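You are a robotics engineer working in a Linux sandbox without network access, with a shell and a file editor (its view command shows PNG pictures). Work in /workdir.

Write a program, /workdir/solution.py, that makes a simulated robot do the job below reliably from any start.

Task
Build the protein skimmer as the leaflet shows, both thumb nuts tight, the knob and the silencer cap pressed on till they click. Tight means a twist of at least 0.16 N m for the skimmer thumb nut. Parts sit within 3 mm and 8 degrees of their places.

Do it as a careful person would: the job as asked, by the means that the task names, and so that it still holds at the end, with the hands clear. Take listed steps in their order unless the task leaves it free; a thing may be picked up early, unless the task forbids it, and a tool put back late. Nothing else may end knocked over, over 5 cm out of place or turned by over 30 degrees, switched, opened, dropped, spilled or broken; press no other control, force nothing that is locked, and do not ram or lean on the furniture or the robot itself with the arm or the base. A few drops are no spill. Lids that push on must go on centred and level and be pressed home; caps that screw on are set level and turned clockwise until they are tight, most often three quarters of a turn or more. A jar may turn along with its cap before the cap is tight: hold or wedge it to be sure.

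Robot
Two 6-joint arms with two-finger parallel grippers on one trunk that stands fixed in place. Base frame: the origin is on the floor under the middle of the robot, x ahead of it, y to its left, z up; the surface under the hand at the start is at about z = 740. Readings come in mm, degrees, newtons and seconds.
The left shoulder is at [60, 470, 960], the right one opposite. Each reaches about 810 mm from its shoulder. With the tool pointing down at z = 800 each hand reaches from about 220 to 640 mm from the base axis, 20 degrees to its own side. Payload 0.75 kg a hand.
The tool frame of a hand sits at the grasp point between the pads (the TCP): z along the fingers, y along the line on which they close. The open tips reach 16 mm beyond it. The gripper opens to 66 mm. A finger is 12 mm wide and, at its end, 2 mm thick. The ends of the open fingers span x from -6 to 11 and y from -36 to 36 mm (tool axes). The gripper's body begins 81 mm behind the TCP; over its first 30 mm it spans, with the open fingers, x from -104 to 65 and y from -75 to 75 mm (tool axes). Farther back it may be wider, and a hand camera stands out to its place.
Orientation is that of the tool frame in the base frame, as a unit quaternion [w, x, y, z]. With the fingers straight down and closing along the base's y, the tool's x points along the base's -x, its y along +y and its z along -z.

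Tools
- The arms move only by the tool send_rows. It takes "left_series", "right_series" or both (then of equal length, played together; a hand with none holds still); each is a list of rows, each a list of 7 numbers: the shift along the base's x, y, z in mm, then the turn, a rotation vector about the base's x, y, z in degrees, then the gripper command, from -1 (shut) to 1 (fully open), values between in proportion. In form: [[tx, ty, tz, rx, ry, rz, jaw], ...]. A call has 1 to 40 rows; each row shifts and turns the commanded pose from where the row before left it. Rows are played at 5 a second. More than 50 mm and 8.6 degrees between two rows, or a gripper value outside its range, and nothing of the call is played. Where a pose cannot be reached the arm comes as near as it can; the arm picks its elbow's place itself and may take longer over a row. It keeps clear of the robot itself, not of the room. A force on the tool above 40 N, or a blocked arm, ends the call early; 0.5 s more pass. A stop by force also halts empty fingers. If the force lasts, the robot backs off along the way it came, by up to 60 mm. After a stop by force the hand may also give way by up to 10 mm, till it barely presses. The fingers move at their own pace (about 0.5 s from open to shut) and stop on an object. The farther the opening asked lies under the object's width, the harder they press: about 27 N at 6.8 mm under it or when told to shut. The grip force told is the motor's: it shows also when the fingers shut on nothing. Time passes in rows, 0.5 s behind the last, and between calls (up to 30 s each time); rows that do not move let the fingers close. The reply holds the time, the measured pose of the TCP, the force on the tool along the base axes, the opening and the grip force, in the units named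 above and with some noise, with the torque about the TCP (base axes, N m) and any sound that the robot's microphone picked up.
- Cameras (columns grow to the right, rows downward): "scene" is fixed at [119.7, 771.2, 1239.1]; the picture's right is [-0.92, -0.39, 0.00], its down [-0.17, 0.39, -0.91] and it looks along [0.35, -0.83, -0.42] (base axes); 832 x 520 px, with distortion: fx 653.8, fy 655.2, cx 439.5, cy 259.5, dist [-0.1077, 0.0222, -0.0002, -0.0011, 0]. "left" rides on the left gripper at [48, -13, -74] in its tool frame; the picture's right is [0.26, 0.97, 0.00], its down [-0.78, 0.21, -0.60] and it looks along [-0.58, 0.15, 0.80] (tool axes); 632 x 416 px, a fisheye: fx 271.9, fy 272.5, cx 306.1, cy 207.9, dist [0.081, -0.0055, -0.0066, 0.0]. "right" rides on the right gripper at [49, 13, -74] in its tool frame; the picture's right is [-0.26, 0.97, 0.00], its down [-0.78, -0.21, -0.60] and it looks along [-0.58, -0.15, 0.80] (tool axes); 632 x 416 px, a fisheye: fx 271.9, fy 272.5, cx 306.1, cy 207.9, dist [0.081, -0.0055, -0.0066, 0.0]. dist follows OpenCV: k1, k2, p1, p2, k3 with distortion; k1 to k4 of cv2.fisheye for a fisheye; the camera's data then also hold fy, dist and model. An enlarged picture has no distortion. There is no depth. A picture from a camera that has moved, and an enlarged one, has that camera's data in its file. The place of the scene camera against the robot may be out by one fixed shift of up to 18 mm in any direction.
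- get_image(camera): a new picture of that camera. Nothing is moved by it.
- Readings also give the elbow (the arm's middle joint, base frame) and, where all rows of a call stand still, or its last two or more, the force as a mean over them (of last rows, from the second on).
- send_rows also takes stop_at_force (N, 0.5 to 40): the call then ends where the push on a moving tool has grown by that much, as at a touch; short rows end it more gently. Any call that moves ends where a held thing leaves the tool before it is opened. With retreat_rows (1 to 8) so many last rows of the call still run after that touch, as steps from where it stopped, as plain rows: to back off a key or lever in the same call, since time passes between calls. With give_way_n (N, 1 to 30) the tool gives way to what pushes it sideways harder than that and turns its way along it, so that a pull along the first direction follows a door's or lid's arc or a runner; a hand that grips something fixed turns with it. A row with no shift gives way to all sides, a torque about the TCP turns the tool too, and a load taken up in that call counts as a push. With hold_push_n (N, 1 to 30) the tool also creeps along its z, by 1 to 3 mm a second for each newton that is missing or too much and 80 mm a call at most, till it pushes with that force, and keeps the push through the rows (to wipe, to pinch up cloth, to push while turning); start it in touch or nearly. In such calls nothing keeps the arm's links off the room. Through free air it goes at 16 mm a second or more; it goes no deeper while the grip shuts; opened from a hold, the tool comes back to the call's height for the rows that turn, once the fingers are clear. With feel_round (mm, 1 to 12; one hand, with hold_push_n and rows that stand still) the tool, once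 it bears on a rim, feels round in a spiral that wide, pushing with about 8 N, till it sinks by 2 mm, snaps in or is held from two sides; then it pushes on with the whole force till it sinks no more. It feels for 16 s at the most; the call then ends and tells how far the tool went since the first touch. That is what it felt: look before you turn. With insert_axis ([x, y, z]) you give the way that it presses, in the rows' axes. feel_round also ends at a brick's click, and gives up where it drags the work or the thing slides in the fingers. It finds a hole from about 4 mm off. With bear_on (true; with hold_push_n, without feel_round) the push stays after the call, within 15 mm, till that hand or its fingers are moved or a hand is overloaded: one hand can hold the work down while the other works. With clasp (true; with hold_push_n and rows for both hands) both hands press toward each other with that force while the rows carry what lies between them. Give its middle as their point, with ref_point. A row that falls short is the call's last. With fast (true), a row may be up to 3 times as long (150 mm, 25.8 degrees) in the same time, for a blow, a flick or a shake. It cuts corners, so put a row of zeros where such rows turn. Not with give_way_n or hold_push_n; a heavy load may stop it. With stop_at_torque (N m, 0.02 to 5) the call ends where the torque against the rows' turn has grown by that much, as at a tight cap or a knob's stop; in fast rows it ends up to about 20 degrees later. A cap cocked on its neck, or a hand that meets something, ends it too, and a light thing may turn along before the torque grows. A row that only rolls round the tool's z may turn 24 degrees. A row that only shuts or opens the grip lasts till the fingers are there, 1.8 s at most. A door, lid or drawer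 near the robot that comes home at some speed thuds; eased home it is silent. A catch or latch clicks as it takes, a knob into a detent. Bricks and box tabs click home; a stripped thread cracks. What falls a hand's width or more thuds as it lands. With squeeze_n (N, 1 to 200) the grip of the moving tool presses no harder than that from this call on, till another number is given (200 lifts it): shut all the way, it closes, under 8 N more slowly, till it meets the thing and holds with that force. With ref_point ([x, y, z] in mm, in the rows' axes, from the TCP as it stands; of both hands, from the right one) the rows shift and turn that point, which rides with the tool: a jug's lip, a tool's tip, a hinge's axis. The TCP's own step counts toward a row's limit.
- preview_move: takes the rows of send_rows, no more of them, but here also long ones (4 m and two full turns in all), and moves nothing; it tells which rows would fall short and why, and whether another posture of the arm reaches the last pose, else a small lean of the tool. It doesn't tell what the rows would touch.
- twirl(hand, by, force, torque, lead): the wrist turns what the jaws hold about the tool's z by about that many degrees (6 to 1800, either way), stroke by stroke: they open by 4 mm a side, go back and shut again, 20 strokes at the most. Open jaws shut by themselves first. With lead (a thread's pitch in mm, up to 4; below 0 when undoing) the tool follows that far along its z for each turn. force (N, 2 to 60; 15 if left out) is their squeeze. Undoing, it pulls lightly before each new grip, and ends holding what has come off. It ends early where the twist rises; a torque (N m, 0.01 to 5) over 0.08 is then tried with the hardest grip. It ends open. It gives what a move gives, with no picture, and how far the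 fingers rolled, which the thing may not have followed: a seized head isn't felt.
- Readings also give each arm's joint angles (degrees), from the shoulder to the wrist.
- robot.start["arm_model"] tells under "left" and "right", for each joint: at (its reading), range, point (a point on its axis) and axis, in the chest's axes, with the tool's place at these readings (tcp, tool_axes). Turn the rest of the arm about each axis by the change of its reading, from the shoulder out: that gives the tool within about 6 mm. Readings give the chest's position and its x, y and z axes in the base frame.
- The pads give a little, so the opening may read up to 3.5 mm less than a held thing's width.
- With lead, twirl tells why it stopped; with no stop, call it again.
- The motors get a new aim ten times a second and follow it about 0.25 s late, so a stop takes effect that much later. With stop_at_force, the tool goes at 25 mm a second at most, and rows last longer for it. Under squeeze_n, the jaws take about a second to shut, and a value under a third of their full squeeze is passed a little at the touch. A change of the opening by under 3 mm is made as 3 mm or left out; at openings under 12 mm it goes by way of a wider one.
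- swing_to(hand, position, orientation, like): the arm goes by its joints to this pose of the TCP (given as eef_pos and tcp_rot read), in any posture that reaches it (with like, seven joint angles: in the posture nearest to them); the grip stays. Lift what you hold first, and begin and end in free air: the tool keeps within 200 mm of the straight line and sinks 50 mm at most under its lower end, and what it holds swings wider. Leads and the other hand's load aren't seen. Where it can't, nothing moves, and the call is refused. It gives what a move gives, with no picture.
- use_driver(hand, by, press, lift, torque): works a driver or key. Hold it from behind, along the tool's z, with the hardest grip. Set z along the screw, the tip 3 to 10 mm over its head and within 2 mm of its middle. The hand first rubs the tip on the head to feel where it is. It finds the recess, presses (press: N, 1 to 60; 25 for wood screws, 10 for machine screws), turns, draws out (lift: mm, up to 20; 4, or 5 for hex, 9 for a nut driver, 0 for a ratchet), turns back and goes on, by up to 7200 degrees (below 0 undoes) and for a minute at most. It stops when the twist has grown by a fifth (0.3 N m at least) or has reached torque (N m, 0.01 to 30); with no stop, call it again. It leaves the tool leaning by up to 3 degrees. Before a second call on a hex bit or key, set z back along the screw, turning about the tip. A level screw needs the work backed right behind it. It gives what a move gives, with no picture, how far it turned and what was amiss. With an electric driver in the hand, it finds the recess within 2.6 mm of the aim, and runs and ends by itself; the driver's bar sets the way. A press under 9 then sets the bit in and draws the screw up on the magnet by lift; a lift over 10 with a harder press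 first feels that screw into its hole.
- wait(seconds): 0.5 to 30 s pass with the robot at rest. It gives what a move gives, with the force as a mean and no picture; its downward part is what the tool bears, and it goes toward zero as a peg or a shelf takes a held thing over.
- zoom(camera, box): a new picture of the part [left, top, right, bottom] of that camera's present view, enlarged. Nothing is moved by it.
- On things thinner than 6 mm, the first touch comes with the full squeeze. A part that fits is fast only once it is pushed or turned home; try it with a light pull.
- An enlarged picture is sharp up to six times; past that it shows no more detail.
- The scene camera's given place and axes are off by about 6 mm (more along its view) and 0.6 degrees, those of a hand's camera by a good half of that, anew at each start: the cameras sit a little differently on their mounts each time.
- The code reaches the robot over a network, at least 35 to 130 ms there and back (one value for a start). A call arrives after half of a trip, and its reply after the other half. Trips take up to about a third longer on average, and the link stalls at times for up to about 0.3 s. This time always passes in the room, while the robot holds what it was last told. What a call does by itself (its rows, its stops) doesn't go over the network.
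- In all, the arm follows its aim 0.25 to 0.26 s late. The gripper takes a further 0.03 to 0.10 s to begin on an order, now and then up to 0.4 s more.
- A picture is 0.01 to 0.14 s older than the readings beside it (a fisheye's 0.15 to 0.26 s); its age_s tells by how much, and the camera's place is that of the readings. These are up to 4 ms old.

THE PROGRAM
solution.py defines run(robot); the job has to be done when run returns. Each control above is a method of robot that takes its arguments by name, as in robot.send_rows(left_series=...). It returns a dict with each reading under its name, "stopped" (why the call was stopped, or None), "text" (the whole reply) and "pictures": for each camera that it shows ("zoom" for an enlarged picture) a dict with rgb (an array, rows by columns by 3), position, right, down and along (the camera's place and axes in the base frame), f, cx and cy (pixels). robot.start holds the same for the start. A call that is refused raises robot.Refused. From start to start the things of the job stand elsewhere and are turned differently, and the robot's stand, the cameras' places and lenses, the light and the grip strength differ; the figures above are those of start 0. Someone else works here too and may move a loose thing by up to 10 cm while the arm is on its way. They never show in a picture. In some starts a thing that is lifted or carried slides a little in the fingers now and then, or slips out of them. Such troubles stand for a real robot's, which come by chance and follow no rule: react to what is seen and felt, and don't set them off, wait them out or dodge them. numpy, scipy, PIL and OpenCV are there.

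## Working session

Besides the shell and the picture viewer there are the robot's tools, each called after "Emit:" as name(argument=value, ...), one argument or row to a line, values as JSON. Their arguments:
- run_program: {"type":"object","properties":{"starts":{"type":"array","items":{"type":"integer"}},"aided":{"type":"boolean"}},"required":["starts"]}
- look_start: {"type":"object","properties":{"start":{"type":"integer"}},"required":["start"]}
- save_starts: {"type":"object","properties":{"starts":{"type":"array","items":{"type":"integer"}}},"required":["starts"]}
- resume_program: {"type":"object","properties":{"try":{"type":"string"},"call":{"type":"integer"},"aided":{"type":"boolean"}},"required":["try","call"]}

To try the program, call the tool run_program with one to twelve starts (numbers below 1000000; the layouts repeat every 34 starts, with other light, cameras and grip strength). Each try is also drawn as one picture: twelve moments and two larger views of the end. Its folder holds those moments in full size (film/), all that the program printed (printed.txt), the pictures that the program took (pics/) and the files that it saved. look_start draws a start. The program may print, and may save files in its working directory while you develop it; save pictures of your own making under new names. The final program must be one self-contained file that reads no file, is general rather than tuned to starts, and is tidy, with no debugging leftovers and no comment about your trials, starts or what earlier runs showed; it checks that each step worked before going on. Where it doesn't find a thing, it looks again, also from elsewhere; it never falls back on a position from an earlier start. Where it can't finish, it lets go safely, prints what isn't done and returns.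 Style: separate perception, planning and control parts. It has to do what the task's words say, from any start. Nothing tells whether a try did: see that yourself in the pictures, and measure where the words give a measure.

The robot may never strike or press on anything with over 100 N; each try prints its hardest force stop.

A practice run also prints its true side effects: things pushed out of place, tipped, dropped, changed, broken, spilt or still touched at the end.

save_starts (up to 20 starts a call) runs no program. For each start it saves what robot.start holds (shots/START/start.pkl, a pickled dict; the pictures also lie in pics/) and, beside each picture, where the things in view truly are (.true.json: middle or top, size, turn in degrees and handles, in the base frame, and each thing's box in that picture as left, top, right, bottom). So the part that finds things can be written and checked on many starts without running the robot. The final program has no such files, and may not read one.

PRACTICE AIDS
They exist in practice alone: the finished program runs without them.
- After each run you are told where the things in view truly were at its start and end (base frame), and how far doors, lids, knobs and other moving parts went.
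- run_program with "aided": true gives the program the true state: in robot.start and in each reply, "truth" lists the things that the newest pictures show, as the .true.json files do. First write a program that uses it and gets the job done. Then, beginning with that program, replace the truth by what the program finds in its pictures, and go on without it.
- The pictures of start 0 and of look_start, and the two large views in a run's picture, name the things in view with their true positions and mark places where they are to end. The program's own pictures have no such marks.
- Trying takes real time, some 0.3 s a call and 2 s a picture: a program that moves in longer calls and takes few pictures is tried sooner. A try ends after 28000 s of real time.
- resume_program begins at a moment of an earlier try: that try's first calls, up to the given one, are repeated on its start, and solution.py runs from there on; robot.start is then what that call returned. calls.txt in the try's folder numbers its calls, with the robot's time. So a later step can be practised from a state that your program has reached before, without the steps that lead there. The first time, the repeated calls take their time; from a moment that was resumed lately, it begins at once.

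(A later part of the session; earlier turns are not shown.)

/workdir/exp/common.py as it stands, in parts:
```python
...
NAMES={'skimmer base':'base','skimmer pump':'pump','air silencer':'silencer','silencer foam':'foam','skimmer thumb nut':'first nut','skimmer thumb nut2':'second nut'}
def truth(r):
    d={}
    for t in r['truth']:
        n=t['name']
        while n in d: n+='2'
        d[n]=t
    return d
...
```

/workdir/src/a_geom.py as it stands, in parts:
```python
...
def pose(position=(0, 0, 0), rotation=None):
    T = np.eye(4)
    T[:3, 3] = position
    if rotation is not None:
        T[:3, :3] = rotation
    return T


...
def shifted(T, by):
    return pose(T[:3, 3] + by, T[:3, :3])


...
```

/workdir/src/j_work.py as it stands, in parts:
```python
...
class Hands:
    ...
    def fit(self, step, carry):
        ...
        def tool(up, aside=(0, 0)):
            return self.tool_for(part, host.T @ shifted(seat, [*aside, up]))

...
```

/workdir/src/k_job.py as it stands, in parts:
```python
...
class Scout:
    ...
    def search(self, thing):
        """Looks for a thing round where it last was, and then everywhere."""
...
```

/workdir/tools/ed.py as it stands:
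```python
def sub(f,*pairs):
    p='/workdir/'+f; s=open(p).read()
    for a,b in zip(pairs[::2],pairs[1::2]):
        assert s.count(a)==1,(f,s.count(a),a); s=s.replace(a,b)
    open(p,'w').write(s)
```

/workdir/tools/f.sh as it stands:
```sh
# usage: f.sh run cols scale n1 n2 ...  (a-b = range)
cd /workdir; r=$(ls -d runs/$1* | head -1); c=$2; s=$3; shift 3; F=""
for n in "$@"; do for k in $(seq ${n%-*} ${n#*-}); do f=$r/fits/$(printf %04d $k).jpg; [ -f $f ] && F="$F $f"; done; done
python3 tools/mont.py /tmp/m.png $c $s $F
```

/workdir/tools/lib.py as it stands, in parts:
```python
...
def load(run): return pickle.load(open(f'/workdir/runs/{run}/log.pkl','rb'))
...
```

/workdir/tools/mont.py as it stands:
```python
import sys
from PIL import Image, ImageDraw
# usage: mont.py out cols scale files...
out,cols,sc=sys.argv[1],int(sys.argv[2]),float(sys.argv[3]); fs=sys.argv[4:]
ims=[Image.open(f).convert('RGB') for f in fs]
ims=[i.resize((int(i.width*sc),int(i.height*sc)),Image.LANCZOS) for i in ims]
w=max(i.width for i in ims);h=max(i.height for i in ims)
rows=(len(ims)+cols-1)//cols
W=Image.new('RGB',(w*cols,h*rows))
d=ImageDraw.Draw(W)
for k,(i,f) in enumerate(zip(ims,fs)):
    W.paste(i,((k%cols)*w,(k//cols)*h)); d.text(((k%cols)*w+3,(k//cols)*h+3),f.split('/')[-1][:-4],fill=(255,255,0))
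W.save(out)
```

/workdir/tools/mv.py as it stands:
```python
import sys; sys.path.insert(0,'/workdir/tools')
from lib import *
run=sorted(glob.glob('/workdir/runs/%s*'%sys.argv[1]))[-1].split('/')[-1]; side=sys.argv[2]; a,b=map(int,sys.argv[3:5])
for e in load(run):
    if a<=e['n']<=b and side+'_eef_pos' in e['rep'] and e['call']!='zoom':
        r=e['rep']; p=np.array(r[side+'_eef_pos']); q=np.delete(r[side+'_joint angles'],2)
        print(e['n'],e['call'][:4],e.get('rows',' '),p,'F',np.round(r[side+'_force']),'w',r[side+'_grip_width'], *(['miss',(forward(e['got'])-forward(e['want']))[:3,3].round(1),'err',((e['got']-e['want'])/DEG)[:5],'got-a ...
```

```bash
cd /workdir && awk '/pick base/{p=1} p' runs/034_start12/dbg.txt | head -24 | cut -c1-200; for k in 0 1 2 6 8 10 11 14 17 18 19; do echo "== $k"; awk '/pick base/{p=1} p' runs/034_start$k/dbg.txt | grep "pick base\|fit .* base" | head -5 | cut -c1-110; done
```

```text
131 188| pick base right lean 35 cost 2.3
134 193|    fit right base q0.64 n450 [ 0.2 -0.8 -0.5 -0.   0.  -0. ]
137 200|   at [ 0.15  0.41  0.66 -0.17  0.03  0.11]
138 201|   width 50.1
141 204|    fit right base q0.55 n450 [ 0.5  0.2 -0.  -0.1  0.1  0.1]
144 212|    fit right base q0.19 n450 [-1.1  0.3  2.7  0.2  2.4 -0.6]
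144 212| TROUBLE the base is not seen in the fingers
150 218|    fit right base q0.64 n450 [-6.2  3.1 -4.3 10.4 19.4  0.2]
153 222|    fit right base q0.42 n450 [-2.3  1.3 -1.6  4.7  8.3  0.5]
154 223|    TEXT send_rows right hand out of reach, approached as far as the arm can: row 2 (row 2: joint 2 at its end (1 is at the shoulder); short by 5.0 mm and 1.0 degrees)
155 224| TROUBLE the right arm fell short
161 230|    fit right base q0.30 n450 [  1.   -1.7  20.6  -5.7 -12.   -1.6]
164 233|    fit right base q0.24 n450 [-5.6  4.1 -1.3  0.6 -1.4  0.9]
164 233| TROUBLE the base is not seen in the fingers
170 239|    fit right base q0.42 n450 [ -5.3   2.8 -20.4   7.3  14.    1.1]
171 240|    TEXT send_rows right hand out of reach, approached as far as the arm can: row 1 (row 1: joint 2 at its end (1 is at the shoulder); short by 4.0 mm and 1.0 degrees)
172 241| TROUBLE the right arm fell short
178 247|    fit right base q0.29 n450 [  2.6  -3.1  19.3  -4.9 -10.9  -3.4]
178 247| TROUBLE the base is not seen in the fingers
184 253|    fit right base q0.19 n450 [ 4.4  0.   6.3  1.4 -7.3  2.8]
184 253| TROUBLE the base is not seen in the fingers
190 259|    fit right base q0.35 n344 [ 8.8 -9.2 25.8  3.  -2.9 -9.8]
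191 261|    TEXT send_rows right hand out of reach, approached as far as the arm can: row 5 (row 5: the arm would meet the robot's body; short by 16.0 mm and 2.0 degrees) / the right wrist leant on so
192 262|    TEXT swing_to the right wrist leant on something, up to 11 N
== 0
106 147| pick base right lean 28 cost 1.7
109 151|    fit right base q0.65 n450 [ 0.6 -0.2 -0.1 -0.  -0.1 -0.1]
116 161|    fit right base q0.61 n450 [-0.1 -0.2  0.5 -0.1 -0.   0.1]
119 168|    fit right base q0.60 n450 [-0.2  0.  -0.   0.   0.1  0. ]
126 178|    fit right base q0.61 n450 [ 0.2 -0.8  0.6 -0.   0.1 -0. ]
== 1
122 176| pick base left lean 35 cost 3.9
126 185|    fit left base q0.68 n435 [-1.3 -0.1  0.6  0.1  0.1  0.1]
133 195|    fit left base q0.66 n450 [-0.9 -0.8  1.   0.1  0.1 -0.1]
136 201|    fit left base q0.73 n450 [-0.2 -0.   0.1 -0.   0.   0. ]
143 211|    fit left base q0.71 n425 [0.2 0.7 0.5 0.  0.1 0.1]
== 2
108 157| pick base left lean 28 cost 2.1
111 163|    fit left base q0.70 n450 [-0.7  0.2  0.4 -0.1  0.1  0.1]
119 174|    fit left base q0.72 n450 [ 0.2 -0.3  0.3 -0.2  0.1  0.1]
122 180|    fit left base q0.71 n450 [-0.1  0.  -0.   0.   0.1  0. ]
129 190|    fit left base q0.72 n450 [-0.6 -0.1  0.  -0.1 -0.1 -0. ]
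== 6
103 150| pick base right lean 28 cost 2.1
106 155|    fit right base q0.66 n450 [-0.4 -1.   0.3 -0.1 -0.  -0.2]
113 165|    fit right base q0.66 n450 [-0.9 -0.6  0.4  0.1  0.   0.2]
116 168|    fit right base q0.64 n450 [-0.2  0.   0.1  0.   0.1 -0. ]
123 179|    fit right base q0.64 n450 [ 0.4 -0.2 -0.1 -0.   0.  -0. ]
== 8
162 228| pick base left lean 35 cost 2.3
165 233|    fit left base q0.67 n433 [-0.1  0.3  0.1  0.  -0.   0.1]
175 245|    fit left base q0.66 n450 [-0.  -0.1  0.1  0.  -0.   0. ]
178 249|    fit left base q0.69 n450 [-0.   0.  -0.  -0.   0.1  0. ]
185 259|    fit left base q0.70 n450 [-0.  -0.4 -0.2  0.  -0.  -0.1]
== 10
126 179| pick base right lean 28 cost 1.5
129 183|    fit right base q0.60 n450 [-0.5 -0.7  0.4 -0.1  0.  -0.1]
136 193|    fit right base q0.59 n450 [-0.3  0.1  0.6 -0.1 -0.   0. ]
139 196|    fit right base q0.62 n450 [-0.1 -0.   0.   0.   0.1  0.1]
146 207|    fit right base q0.57 n450 [-0.3 -0.4 -0.1 -0.1 -0.   0.1]
== 11
103 152| pick base right lean 28 cost 1.7
106 158|    fit right base q0.65 n450 [-0.7 -0.7  0.3 -0.1  0.1 -0.1]
113 169|    fit right base q0.62 n450 [ 0.   0.2  0.7  0.   0.  -0.1]
116 179|    fit right base q0.70 n450 [ 0.1  0.   0.1 -0.1  0.1 -0. ]
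123 190|    fit right base q0.59 n450 [ 0.4  0.3  0.2  0.1  0.  -0.1]
== 14
127 171| pick base left lean 28 cost 1.7
130 177|    fit left base q0.67 n450 [-0.1 -0.5 -0.4 -0.  -0.   0. ]
139 188|    fit left base q0.66 n450 [-0.1  0.7 -0.3 -0.   0.1  0.1]
142 195|    fit left base q0.66 n450 [ 0.  -0.  -0.1  0.   0.  -0. ]
149 206|    fit left base q0.65 n450 [-0.1 -0.5  0.1 -0.   0.   0. ]
== 17
126 175| pick base right lean 28 cost 1.7
129 181|    fit right base q0.67 n450 [-0.6 -0.6 -0.4 -0.1  0.  -0. ]
137 192|    fit right base q0.61 n450 [ 0.2 -0.3 -0.1  0.1  0.2 -0. ]
140 195|    fit right base q0.67 n450 [ 0.  -0.  -0.1 -0.   0.1  0. ]
147 206|    fit right base q0.68 n450 [-0.1  0.4 -0.3 -0.1 -0.   0.1]
== 18
123 170| pick base left lean 28 cost 1.5
126 175|    fit left base q0.71 n450 [-0.4 -0.2 -0.2  0.  -0.   0. ]
133 185|    fit left base q0.67 n450 [-0.1 -0.3 -0.2  0.   0.1 -0.1]
136 188|    fit left base q0.69 n450 [-0.7  0.1 -1.4 -0.   2.2  0. ]
143 199|    fit left base q0.69 n450 [ 0.3  0.3 -0.1 -0.   0.   0.1]
== 19
125 166| pick base left lean 28 cost 1.5
128 173|    fit left base q0.66 n450 [-0.5 -0.7 -0.3 -0.1 -0.  -0.1]
137 184|    fit left base q0.63 n450 [-0.3  0.2  0.  -0.   0.1 -0.1]
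140 188|    fit left base q0.63 n450 [-0. -0.  0. -0.  0.  0.]
147 198|    fit left base q0.65 n450 [-0.3  0.4  0.  -0.   0.1  0.3]
```

```bash
cd /workdir; cat > tools/tt.py <<'EOF'
# usage: tt.py RUN a b name.. : absolute truth with tilt whenever it changes
from lib import *
run=sorted(glob.glob('/workdir/runs/'+sys.argv[1]))[-1].split('/')[-1]; last={}
for e in load(run):
    if e['rep'].get('truth') and int(sys.argv[2])<=e['n']<=int(sys.argv[3]):
        T={NAMES.get(n,n):t for n,t in truth(e['rep']).items()}
        for m in sys.argv[4:]:
            if m in T:
                v=(T[m]['centre'],T[m].get('tilt'),T[m]['yaw'])
                if last.get(m)!=v[:2]: print(e['n'],m,*v); last[m]=v[:2]
EOF
python3 tools/tt.py 034_start12 130 165 base; python3 tools/mv.py 034_start12 right 136 146 | cut -c1-90; echo; awk -F' ' '$1>=255 && $1<=300' runs/034_start8/dbg.txt | grep -v "   fit" | cut -c1-150; python3 tools/tt.py 034_start8 280 300 'large seal'; python3 tools/mv.py 034_start8 left 280 292 | cut -c1-90
```

```text
130 base [469.0, 65.0, 812.0] 0 -2.0
139 base [468.0, 65.0, 834.0] 1 -3.0
140 base [468.0, 65.0, 835.0] 1 -3.0
142 base [387.0, -9.0, 834.0] 18 -119.0
143 base [386.0, -10.0, 833.0] 18 -119.0
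146 base [386.0, -10.0, 832.0] 18 -119.0
147 base [391.0, -10.0, 838.0] 17 -119.0
148 base [396.0, -10.0, 869.0] 16 -118.0
149 base [397.0, -10.0, 871.0] 16 -118.0
151 base [378.0, -3.0, 843.0] 7 -119.0
152 base [378.0, -2.0, 844.0] 7 -119.0
154 base [378.0, -2.0, 847.0] 4 -119.0
155 base [383.0, 0.0, 854.0] 3 -118.0
156 base [383.0, 0.0, 855.0] 3 -118.0
158 base [388.0, 2.0, 864.0] 3 -116.0
159 base [394.0, 4.0, 912.0] 7 -115.0
160 base [394.0, 4.0, 912.0] 6 -115.0
162 base [378.0, -3.0, 826.0] 14 -119.0
163 base [377.0, -3.0, 825.0] 14 -119.0
165 base [377.0, -2.0, 825.0] 13 -119.0
136 send 17 [467.2  50.9 769.6] F [-10. -10.   3.] w 62.1 miss [-0.4  0.8  0.2] err [ 0.03
137 send 1 [467.7  50.5 770.1] F [10. 10. -6.] w 62.1 miss [0.1 0.4 0.7] err [ 0.03  0.15 
138 send   [468.   51.1 772.3] F [ 9.  9. -0.] w 50.1 q [ 45.4  62.   49.9  32.2  45.  -56
139 send 4 [465.6  51.8 793.8] F [  8.   8. -11.] w 50.1 miss [-2.3  0.7 -3.6] err [-0.01 
140 wait   [465.7  52.1 795.1] F [  7.   9. -12.] w 50.1 q [ 45.4  59.5  50.7  32.2  46.6 
142 send 28 [357.    9.3 800.5] F [ 1.  1. -1.] w 50.1 miss [ 6.4 -1.4  3.5] err [-0.06  0
143 wait   [356.9   9.1 800.1] F [ 1.  1. -1.] w 50.1 q [ 70.5  59.2  51.1 -37.7  79.3 114
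145 send 2 [357.1   8.9 799.5] F [ 1.  1. -2.] w 50.1 q [ 70.5  59.2  51.1 -37.7  79.2 114
146 send 2 [357.1   8.8 799.2] F [ 0.  2. -2.] w 50.1 q [ 70.5  59.2  51.2 -37.7  79.2 114

255 332|   aligned [1.59 2.17] [-2.93  0.05 14.93]
256 333|   landed [-1.45 -1.   11.01] [-3.3  3.8  4.1]
260 334|   measured [-1.52 -1.1  11.02] tilt 0.8 F [-3.4  4.4  5. ]
264 339|   aligned [1.94 2.31] [-3.04 -0.71 13.14]
265 340|   landed [-2.56 -0.07 10.68] [-6.  11.1  4.3]
268 342|   aligned [2.02 2.42] [-3.02 -0.59 14.05]
269 344|   landed [-3.35  0.42 10.75] [-1.   1.1  5.3]
273 345|   measured [-3.35  0.44 11.07] tilt 0.6 F [-0.5 -0.1  5.8]
275 347|   aligned [2.08 2.5 ] [-2.68  0.12 14.23]
276 349|   landed [-3.32  1.4  10.53] [ 2.4 -1.3  5. ]
280 352|   aligned [2.12 2.34] [-2.55 -0.38 14.16]
281 353|   landed [-2.58  0.19 10.71] [-5.7  9.9  4.2]
285 354|   measured [-1.97  0.08 10.99] tilt 0.6 F [-0.7  2.3  4.5]
285 354|   in fit: the large seal does not go in
285 354| TROUBLE the large seal does not go in
292 363| TRIAL 4 large seal [ 0.82 53.28  1.22] large seal@292 [339.0, -6.0, 806.0] tilt 1 | base@292 [329.0, -4.0, 812.0] tilt 0
300 372|   measured [-1.51 -1.13 23.36] tilt 0.3 F [-3.7  4.9  2.9]
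280 large seal [337.0, -3.0, 769.0] 1 -45.0
281 large seal [338.0, -3.0, 765.0] 1 -45.0
287 large seal [339.0, -4.0, 805.0] 1 -45.0
288 large seal [339.0, -5.0, 804.0] 1 -50.0
290 large seal [339.0, -5.0, 805.0] 1 -50.0
291 large seal [339.0, -6.0, 806.0] 1 -50.0
294 large seal [340.0, -6.0, 806.0] 1 -50.0
295 large seal [337.0, -4.0, 778.0] 0 -50.0
280 send 1 [355.4   6.4 782. ] F [-4.  6.  2.] w 2.6 miss [ 0.3 -0.5  0.6] err [ 0.03 -0.1
281 send 4 [355.8   6.7 778.6] F [-6. 10.  4.] w 2.6 miss [ 0.6 -0.2  1.2] err [ 0.03 -0.0
282 wait   [356.    6.4 778.6] F [-1.  2.  4.] w 2.6 q [57.8 50.8 63.9 -1.  63.2 19.7]
286 send 2 [356.3   6.  778.9] F [  6. -10.  -0.] w 2.6 miss [ 0.3 -0.4  0.3] err [-0.02 -
287 send 5 [356.9   5.2 818.4] F [ 1. -1. -6.] w 2.6 miss [ 0.6 -0.7  2.8] err [ 0.   -0.2
288 send 2 [357.    4.6 819.6] F [-0. -1. -4.] w 2.6 q [57.8 47.2 62.4 -1.  67.8 19.6]
289 send 2 [357.1   4.4 819.9] F [ 0.  0. -4.] w 2.6 q [57.8 47.2 62.4 -1.  67.8 19.6]
290 send 10 [357.4   4.  820.7] F [-0. -1. -4.] w 2.6 q [57.8 47.2 62.3 -1.  67.8 19.6]
291 wait   [357.5   3.9 821. ] F [ 1.  0. -4.] w 2.6 q [57.8 47.1 62.3 -1.  67.8 19.5]
```

```bash
cd /workdir && awk -F' ' '$1>=319 && $1<=480' runs/034_start10/dbg.txt | grep -v "   fit\|aligned\|sink" | cut -c1-130 | head -70; sh tools/f.sh 034_start12 3 0.6 141 144 150
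```

```text
319 386| FITTED large seal [ 0.2  -0.25  8.91] tilt 1.2 False
319 386| TRIAL 4 large seal [0.32 8.91 1.22] large seal@319 [323.0, -16.0, 763.0] tilt 1 | base@319 [334.0, -16.0, 812.0] tilt 0
319 386| pick large seal left lean 0 cost 4.0
328 402|   at [ 0.26 -0.62 -0.44 -0.17 -0.04 -0.02]
329 407|   width 7.2
330 408| TROUBLE the large seal is not between the fingers
337 416| GAVE UP the left arm finds no free way back
337 416| CHECKPOINT 4 cone plate
337 416| pick cone plate left lean 10 cost 0.1
345 426|   at [ 0.22 -0.33 -0.51  0.04 -0.15 -0.08]
346 427|   width 34.4
356 440|   measured [-1.58  0.47 32.48] tilt 0.3 F [  7.7 -15.   -0.1]
358 444|   landed [ 0.81  0.69 18.6 ] [ 5.6 -9.1  0.6]
359 445|   pushed 1 [-0.04  0.18 15.81] [  7.3 -14.9  -1.3]
360 447|   pushed 6 [-1.7  -1.37  9.3 ] [-1.8  6.2 -1.4]
364 448|   measured [-1.01 -1.1   9.06] tilt 0.4 F [-0.5  2.   0.1]
375 458| TROUBLE the cone plate is not seen where it should be
393 483|   at seat cone plate 0.86 [ 0.79  1.94 12.08]
393 483| pick cone plate right lean 10 cost 0.1
400 496|   at [-0.75 -0.15 -0.48 -0.09  0.1   0.02]
401 497|   width 35.6
410 506|   measured [ 6.59  0.38 32.3 ] tilt 0.2 F [ 6.5 11.4 -1.8]
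412 510|   landed [ 0.74  0.15 13.53] [1.7 2.5 0.8]
416 511|   measured [ 0.83  0.11 13.25] tilt 0.2 F [0.  0.9 1.9]
428 522| FITTED cone plate [-0.26  0.46  1.42] tilt 8.6 True
428 522| push cone plate right lean 0
451 547| PUSHED cone plate [-0.71 -0.94 -0.11] tilt 13.1 True to -4.2
451 547| pick cone plate right lean 10 cost 0.1
456 555|   at [-0.45 -0.26 -0.67  0.    0.09 -0.1 ]
457 556|   width 34.4
466 562|   measured [-0.09  1.04 30.68] tilt 0.3 F [ 6.6 12.  -0.8]
468 566|   landed [ 0.97 -0.33 12.59] [3.4 4.4 0.9]
472 567|   measured [ 0.86 -0.41 12.42] tilt 0.2 F [1.9 4.3 0.3]
```

View /tmp/m.png

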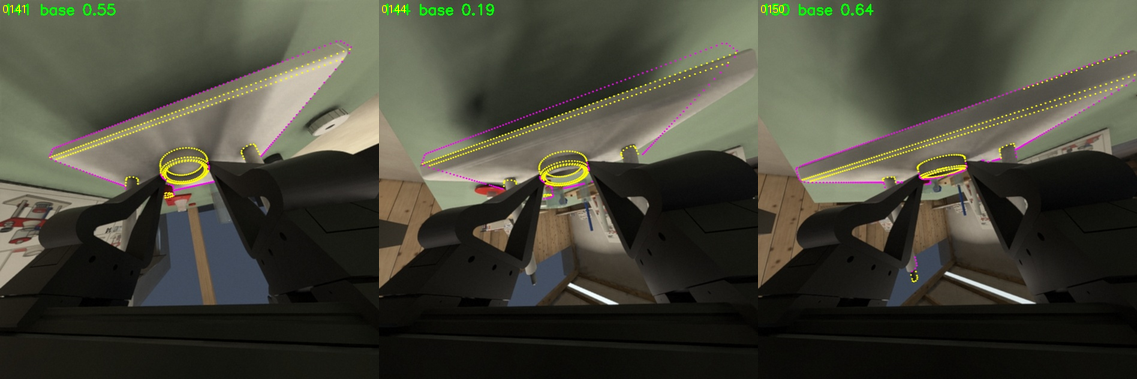

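```bash
cd /workdir; python3 - <<'EOF'
import sys; sys.path.insert(0,'/workdir/tools')
from ed import sub
sub('src/j_work.py','host.T @ shifted(seat, [*aside, up]))','host.T @ seat @ pose([*aside, up]))')
EOF
sed -n 110,175p src/a_geom.py; awk -F' ' '$1>=319 && $1<=338' runs/034_start10/dbg.txt | cut -c1-130; python3 tools/mv.py 034_start10 left 319 337 | cut -c1-100;  python3 tools/mv.py 034_start10 right 328 337 | cut -c1-100; grep -n "class Replay" -A22 tools/lib.py
```

```text
def to_quaternion(R):
    v = rotvec(R)
    return [math.cos(norm(v) / 2), *(unit(v) * math.sin(norm(v) / 2))]


def tool_axes(azimuth, lean=0.0, roll=0.0):
    """The fingers point down, leaning toward the azimuth; with no roll the hand's camera is underneath."""
    return rot_z(azimuth) @ rot_y(math.pi - lean) @ rot_z(roll)


# An arm's joints are waist, shoulder, elbow, forearm roll, wrist pitch and wrist roll; its origin is the shoulder.
UPPER_ARM, FOREARM, HAND = np.array([59.55, 0.0, 300.0]), 300.0, 199.75
JOINT_LOW, JOINT_HIGH = np.radians([-168, -99, 26, -135, 14, -164]), np.radians([168, 66, 170, 135, 118, 164])


def chain(q):
    """Points on the joints' axes, the axes, and the tool's pose."""
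    R1 = rot_z(q[0])
    elbow = R1 @ rot_y(q[1]) @ UPPER_ARM
    R3 = R1 @ rot_y(q[1] + q[2])
    wrist = elbow + R3[:, 2] * FOREARM
    R4 = R3 @ rot_z(q[3])
    R6 = R4 @ rot_y(q[4]) @ rot_z(q[5])
    points = np.array([np.zeros(3), np.zeros(3), elbow, wrist, wrist, wrist])
    axes = np.array([EZ, R1[:, 1], R1[:, 1], R3[:, 2], R4[:, 1], R6[:, 2]])
    return points, axes, pose(wrist + R6[:, 2] * HAND, R6)


def forward(q):
    return chain(q)[2]


def jacobian(q):
    points, axes, T = chain(q)
    return np.vstack([np.cross(axes, T[:3, 3] - points).T, axes.T])


def inverse(T, limits=True):
    """Joint angles with the elbow up and the wrist bent downward, or None."""
    w = T[:3, 3] - T[:3, 2] * HAND
    out, span, upper = math.hypot(w[0], w[1]), norm(w), norm(UPPER_ARM)
    cosine = (span ** 2 - upper ** 2 - FOREARM ** 2) / (2 * upper * FOREARM)
    if abs(cosine) >= 1:
        return None
    bend, crank = math.acos(cosine), math.atan2(UPPER_ARM[0], UPPER_ARM[2])
    q0 = math.atan2(w[1], w[0])
    q1 = math.atan2(out, w[2]) - math.atan2(FOREARM * math.sin(bend), upper + FOREARM * cosine) - crank
    q2 = bend + crank
    W = (rot_z(q0) @ rot_y(q1 + q2)).T @ T[:3, :3]
    q = np.array([q0, q1, q2, math.atan2(W[1, 2], W[0, 2]), math.acos(min(1.0, max(-1.0, W[2, 2]))),
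                  math.atan2(W[2, 1], -W[2, 0])])
    if limits and (np.any(q < JOINT_LOW) or np.any(q > JOINT_HIGH)):
        return None
    return q


def weight_torques(q):
    """The torques of the arm's own weight at its joints, in N m."""
    points, axes, T = chain(q)
    hand = 0.8 * 100 * T[:3, 2]
    forearm = hand + 1.17 * (points[3] - points[2])
    arm = forearm + 2.09 * points[2]
    return 0.00981 * (np.cross([arm, arm, forearm, hand, hand, hand], -EZ) * axes).sum(1)
319 386|    fit right base q0.66 n450 [ 0.1 -0.4  0.3 -0.   0.   0. ]
319 386|    fit right large seal q0.75 n450 [-0.1  0.1 -0.   0.1 -0.1 -0. ]
319 386| FITTED large seal [ 0.2  -0.25  8.91] tilt 1.2 False
319 386| TRIAL 4 large seal [0.32 8.91 1.22] large seal@319 [323.0, -16.0, 763.0] tilt 1 | base@319 [334.0, -16.0, 812.0] tilt 0
319 386| pick large seal left lean 0 cost 4.0
323 397|    fit left large seal q0.72 n450 [ 0.2 -0.3 -0.1 -0.   0.   0. ]
328 402|   at [ 0.26 -0.62 -0.44 -0.17 -0.04 -0.02]
329 407|   width 7.2
330 408| TROUBLE the large seal is not between the fingers
337 416|    fit right base q0.62 n331 [ 1.7  2.  -0.2  0.   0.  -0. ]
337 416| GAVE UP the left arm finds no free way back
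337 416| CHECKPOINT 4 cone plate
337 416| pick cone plate left lean 10 cost 0.1
320 send 18 [224.2 163.9 902.7] F [0. 1. 0.] w 65.8 q [ 58.2  -4.9 130.7  11.   34.2 -21. ]
321 send 17 [349.7   5.8 801.3] F [ 0. -2.  2.] w 44.8 miss [-0.4  0.8 -0.5] err [ 0.01 -0.22  0.53 
322 wait   [349.6   6.  801. ] F [ 1. -2.  3.] w 44.8 q [58.7 52.1 56.7 -1.9 74.2 12.6]
324 send 3 [348.7   5.6 783.6] F [-4.  6.  3.] w 14.8 miss [-1.2  0.7 -1.2] err [ 0.01  0.17 -0.09 -
325 send 1 [350.2   6.  777. ] F [-0.  2.  4.] w 14.8 miss [ 0.4  1.  -0.1] err [ 0.03  0.08 -0.14  
326 send 1 [348.8   6.2 776.8] F [ 5. -8. -5.] w 14.8 miss [-0.9  1.1 -0.3] err [ 0.01  0.04 -0.02 -
327 send 1 [349.7   4.2 779.3] F [ 4. -7. -4.] w 14.8 miss [-0.  -0.8  2.2] err [-0.02 -0.23 -0.01 -
328 send 1 [350.    4.4 776.6] F [-3.  4.  2.] w 14.8 miss [ 0.2 -0.6 -0.5] err [ 0.01  0.06 -0.04 -
329 send   [348.4   4.3 775.7] F [-1. -1.  4.] w 7.2 q [58.8 54.6 57.  -1.7 71.4 12.7]
330 send   [350.    5.  775.5] F [-2.  2.  3.] w 17.2 q [58.8 54.6 57.  -2.3 71.3 12.9]
331 send 2 [350.5   5.1 775.2] F [ 4. -5. -2.] w 17.2 miss [ 0.5  0.1 -0.3] err [ 0.02 -0.    0.06  
332 send 5 [351.8   4.3 813.8] F [ 1. -2. -6.] w 17.2 miss [ 1.1 -0.8  1.7] err [-0.01  0.04 -0.42  
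333 send 2 [352.    4.2 814.8] F [ 2. -3. -4.] w 17.2 q [58.8 51.3 55.5 -2.6 75.8 12.9]
334 send 2 [351.9   4.1 815.2] F [ 2. -2. -4.] w 17.2 q [58.8 51.3 55.5 -2.6 75.8 12.9]
335 send 10 [351.8   3.3 816.2] F [ 2. -3. -4.] w 17.2 q [58.8 51.2 55.4 -2.4 75.8 12.9]
336 wait   [351.9   3.1 816.5] F [ 2. -3. -4.] w 17.2 q [58.8 51.2 55.4 -2.4 75.8 12.9]
328 send 1 [ 247.  -374.2 1029.8] F [3. 2. 0.] w 14.8 q [ 26.1 -29.  123.2   1.1  84.6   3.1]
329 send   [ 246.8 -374.5 1029.6] F [2. 3. 0.] w 14.8 q [ 26.1 -29.1 123.2   1.1  84.6   3. ]
330 send   [ 246.8 -374.5 1029.6] F [2. 3. 1.] w 14.8 q [ 26.1 -29.1 123.2   1.1  84.6   3. ]
331 send 2 [ 246.8 -374.5 1029.5] F [2. 2. 2.] w 14.8 q [ 26.1 -29.1 123.2   1.1  84.6   3. ]
332 send 5 [ 246.5 -374.5 1029.6] F [2. 2. 2.] w 14.8 q [ 26.1 -29.1 123.3   1.1  84.6   3. ]
333 send 2 [ 247.  -374.2 1029.6] F [-2. -0. -1.] w 14.8 miss [-0.2 -0.5 -0.5] err [-0.04 -0.1   0.1
334 send 2 [ 246.5 -374.2 1039.4] F [-1.  2. -4.] w 14.8 miss [-0.4 -0.  -0.1] err [-0.06 -0.06  0.0
335 send 10 [ 292.7  -86.9 1034.2] F [-5. -9. -4.] w 65.6 miss [ 0.5 -0.6  0.3] err [-0.1  -0.02 -0.
336 wait   [ 292.5  -86.6 1034.4] F [-6. -8. -4.] w 65.6 q [56.1 16.2 73.6  5.9 88.2 -3.8]
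14:class Replay:
15-    Refused=RuntimeError
16-    def __init__(s,run): s.L=load(run); s.start=s.L[0]['rep']; s.k=0
17-    def __getattr__(s,name):
18-        def f(**kw):
19-            s.k+=1; e=s.L[s.k]; assert e['call']==name,(s.k,name,e['call']); return dict(e['rep'],pictures={c:rgb(p) for c,p in e['rep']['pictures'].items()})
20-        return f
21-def views(run,name,lo=0,hi=1e9):
22-    L={e['n']:e for e in load(run)}; V=[]
23-    for v in pickle.load(open(f'/workdir/runs/{run}/fits.pkl','rb')):
24-        if v['name']==name and lo<=v['n']<=hi:
25-            v['pic']=Picture(rgb(L[v['n']]['rep']['pictures']['zoom']),v['table']); v['others']=[(SHAPES[s] if isinstance(s,str) else [Block(m,c) for m,c in s],T,True) for s,T in v['others']]; V.append(v)
26-    return V
```

```bash
cd /workdir && python3 - <<'EOF'
import re
for k in (0,1,2,6,8,10,11,14,17,18,19):
    L=open(f'runs/034_start{k}/dbg.txt').read().split('\n'); m=[];pe=0
    for l in L:
        if 'landed' in l: pe+=1
        if 'measured' in l and pe: m.append(re.sub(r' F.*','',l.split('measured')[1]).replace('tilt','t'))
        if 'TRIAL' in l:
            if 'large' in l and re.search(r'TRIAL (4|1.5) ',l): print(k,l.split('TRIAL')[1].split('large')[0],'pecks',pe,m[-1:],'->',re.search(r'\[.*?\]',l).group(0))
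            m=[];pe=0
EOF
awk -F' ' '$1>=240 && $1<=330' runs/034_start11/dbg.txt | grep -v "   fit" | cut -c1-130; python3 tools/tt.py 034_start11 250 262 'large seal' base
```

```text
0  4  pecks 1 [' [ 0.59 -0.62  9.55] t 0.2'] -> [0.82 9.5  0.24]
0  1.5  pecks 1 [' [-0.96  0.43 10.17] t 0.3'] -> [0.99 8.21 0.65]
0  4  pecks 0 [] -> [2.12 6.91 0.27]
1  4  pecks 1 [' [-0.12  0.74  9.2 ] t 0.6'] -> [1.39 8.87 1.08]
1  1.5  pecks 14 [' [ 0.87 -0.55 10.31] t 0.7'] -> [1.01 9.78 0.84]
1  4  pecks 2 [' [ 0.01 -0.99  9.08] t 0.3'] -> [1.05 9.08 0.53]
2  4  pecks 3 [' [ 0.88 -0.5   9.37] t 0.2'] -> [0.93 9.2  0.74]
2  1.5  pecks 1 [' [ 0.01 -0.41  9.32] t 0.7'] -> [0.5  9.33 0.85]
2  4  pecks 1 [' [0.23 0.88 9.27] t 0.3'] -> [0.88 9.3  0.44]
6  4  pecks 1 [' [-0.07 -0.56  9.22] t 0.1'] -> [0.57 9.12 0.15]
6  1.5  pecks 1 [' [-0.    0.03  9.36] t 0.1'] -> [0.07 9.3  0.11]
6  4  pecks 2 [' [-0.24 -0.98  9.88] t 0.5'] -> [0.77 8.33 1.99]
8  4  pecks 14 [' [-1.97  0.08 10.99] t 0.6'] -> [ 0.82 53.28  1.22]
8  1.5  pecks 3 [' [-0.21  0.83  9.38] t 0.5'] -> [0.81 9.34 0.46]
8  4  pecks 1 [' [-0.14 -0.14  8.69] t 2.0'] -> [0.17 8.72 2.2 ]
10  4  pecks 2 [' [-0.34  1.04  9.32] t 0.6'] -> [1.59 9.28 0.79]
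10  1.5  pecks 1 [' [-0.37 -0.33  9.57] t 0.6'] -> [0.49 9.4  0.76]
10  4  pecks 4 [' [ 0.2  -0.23  9.01] t 1.1'] -> [0.32 8.91 1.22]
11  4  pecks 2 [' [-0.66  0.26  9.43] t 0.4'] -> [0.69 9.21 0.39]
11  1.5  pecks 8 [' [0.31 0.93 9.53] t 1.4'] -> [ 0.77  5.91 11.09]
11  4  pecks 0 [] -> [0.87 8.85 0.6 ]
14  4  pecks 1 [' [ 0.41 -0.28  8.91] t 0.5'] -> [0.42 9.09 0.53]
14  1.5  pecks 1 [' [ 0.42 -0.63  9.2 ] t 0.2'] -> [0.73 9.21 0.4 ]
14  4  pecks 1 [' [-0.03 -0.25  9.16] t 1.6'] -> [0.16 9.21 1.78]
17  4  pecks 1 [' [ 0.49 -0.57  9.6 ] t 0.1'] -> [1.23 9.32 0.3 ]
17  1.5  pecks 1 [' [-0.34 -0.22  9.54] t 0.2'] -> [0.35 9.51 0.21]
17  4  pecks 1 [' [0.24 0.04 9.43] t 0.4'] -> [0.26 9.47 0.41]
18  4  pecks 1 [' [ 0.38 -0.38  9.12] t 0.1'] -> [0.36 9.17 0.23]
18  1.5  pecks 2 [' [0.28 0.44 9.57] t 0.3'] -> [0.66 9.37 0.3 ]
18  4  pecks 6 [' [-0.75 -0.28  9.41] t 0.1'] -> [0.79 9.42 0.19]
19  4  pecks 3 [' [-0.58  0.07  9.51] t 0.5'] -> [0.63 9.34 0.55]
19  1.5  pecks 4 [' [-0.11  0.47  9.47] t 0.2'] -> [0.5  9.32 0.27]
19  4  pecks 1 [' [0.25 0.73 9.19] t 0.5'] -> [1.33 9.06 0.73]
240 316|   landed [1.29 0.19 9.75] [ 0.2 -1.9  4.7]
241 317|   pushed 1 [1.17 0.79 9.57] [2.2 1.3 9.7]
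242 318|   pushed 3 [1.28 0.9  9.5 ] [-3.5 -6.2 10. ]
246 319|   measured [1.29 0.94 9.49] tilt 0.4 F [-3.1 -6.4 10.5]
248 322|   aligned [0.07 0.86] [ 0.78  1.08 12.78]
249 323|   landed [ 0.37  0.85 10.3 ] [0.7 0.4 8.1]
250 324|   pushed 1 [ 0.2   0.82 10.17] [-6.4 -9.9  7.7]
251 326|   pushed 3 [ 0.26  0.91 10.13] [ -7.2 -11.3  11.8]
255 327|   measured [0.31 0.93 9.53] tilt 1.4 F [ -6.5 -10.6  10.9]
261 332| FITTED large seal [0.69 0.33 5.91] tilt 11.1 False
261 332| TRIAL 1.5 large seal [ 0.77  5.91 11.09] large seal@261 [315.0, -46.0, 760.0] tilt 11 | base@261 [324.0, -46.0, 812.0] ti
261 332| straighten large seal right
274 349|   at [-0.28  0.2   0.22  0.18  0.02  0.3 ]
275 355|   width 6.1
276 356| TROUBLE the large seal is not between the fingers
293 387|   at seat large seal 0.68 [ 1.54  5.69 10.98]
293 387| TRIAL straighten large seal [ 1.54  5.69 10.98] large seal@293 [313.0, -48.0, 760.0] tilt 11 | base@293 [324.0, -50.0, 81
293 387| straighten large seal right
305 415|   at [ 0.17 -0.54  0.15 -0.11 -0.21  0.  ]
306 421|   width 6.1
307 423| TROUBLE the large seal is not between the fingers
324 454|   at seat large seal 0.71 [ 0.68  5.91 11.28]
324 454| TRIAL straighten large seal [ 0.68  5.91 11.28] large seal@324 [309.0, -49.0, 760.0] tilt 11 | base@324 [319.0, -51.0, 81
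324 454| pick large seal right lean 10 cost 4.4
330 474|   at [-0.31 -0.24  0.35 -0.11 -0.03  0.2 ]
250 large seal [314.0, -42.0, 764.0] 2 -46.0
250 base [323.0, -42.0, 812.0] 0 -92.0
252 large seal [314.0, -42.0, 764.0] 1 -46.0
256 large seal [313.0, -41.0, 764.0] 2 -46.0
256 base [322.0, -41.0, 812.0] 0 -92.0
257 large seal [313.0, -43.0, 776.0] 31 -45.0
257 base [324.0, -46.0, 812.0] 0 -91.0
258 large seal [315.0, -46.0, 760.0] 11 -46.0
```

```bash
cd /workdir && python3 tools/mv.py 034_start11 right 246 259 | cut -c1-200; python3 - <<'EOF'
import sys; sys.path.insert(0,'/workdir/tools')
from lib import *
for e in load('034_start11'):
    if 255<=e['n']<=258: print(e['n'],e['call'],e['kw'] if e['call']!='zoom' else '',e['rep'].get('time'), e['rep'].get('right_gripper_force'))
EOF
```

```text
247 send 2 [340.1 -68.2 783. ] F [ 1. -1. -8.] w 2.7 miss [-0.2 -0.9 -2.3] err [ 0.    0.47 -0.38 -0.11  0.52] got-aim [2.56 0.55 0.47]
248 send 1 [340.6 -67.9 783.2] F [ 8. 10. -5.] w 2.7 miss [ 0.2 -0.6 -0.6] err [-0.02  0.2  -0.24 -0.13  0.38] got-aim [ 2.3  -0.28  0.57]
249 send 3 [340.3 -67.7 780.5] F [1. 0. 8.] w 2.7 miss [-0.1 -0.4  0.7] err [-0.08 -0.16  0.15  0.17 -0.02] got-aim [0.24 0.06 0.28]
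250 send 2 [340.3 -67.5 780.4] F [ -6. -10.   8.] w 2.7 miss [-0.  -0.2  1.8] err [-0.06 -0.25  0.08  0.15  0.12] got-aim [0.05 0.87 0.43]
251 send 2 [340.4 -67.5 780.4] F [ -7. -11.  12.] w 2.7 miss [ 0.1 -0.2  1.9] err [-0.04 -0.25  0.06  0.06  0.15] got-aim [-0.18  0.71  0.46]
252 wait   [340.5 -67.4 780.3] F [ -6. -11.  11.] w 2.7 q [55.5 42.5 79.9 -1.  60.1 12.9]
256 send   [343.2 -70.3 780.4] F [ 0. -2.  0.] w 14.4 q [55.1 42.5 79.9 -1.2 60.4 12.9]
257 send 4 [340.  -67.7 805.4] F [-1.  1. -6.] w 14.8 miss [-3.3  2.6 -1.1] err [ 0.32  0.2  -0.15  0.47  0.04] got-aim [2.34 0.72 0.1 ]
258 wait   [340.6 -68.  807.3] F [-1. -0. -5.] w 14.8 q [55.4 39.9 79.1 -0.9 63.9 12.8]
255 zoom  None None
256 send_rows {'right_series': [[0.0, 0.0, 0.0, 0.0, -0.0, 0.0, -0.5424242424242425]]} 329.6 0.0
257 send_rows {'right_series': [[6.9, -0.0, 24.8, 1.24, -0.75, -0.4, -0.5424242424242425], [0.2, 0.1, 7.4, 0.1, -0.08, -0.0, -0.5424242424242425], [0.2, 0.2, 7.4, 0.1, -0.08, -0.0, -0.5424242424242425], [0.1, 0.1, 7.5, 0.1, -0.08, -0.0, -0.5424242424242425]]} 331.1 0.8
258 wait {'seconds': 0.5} 332.2 0.0
```

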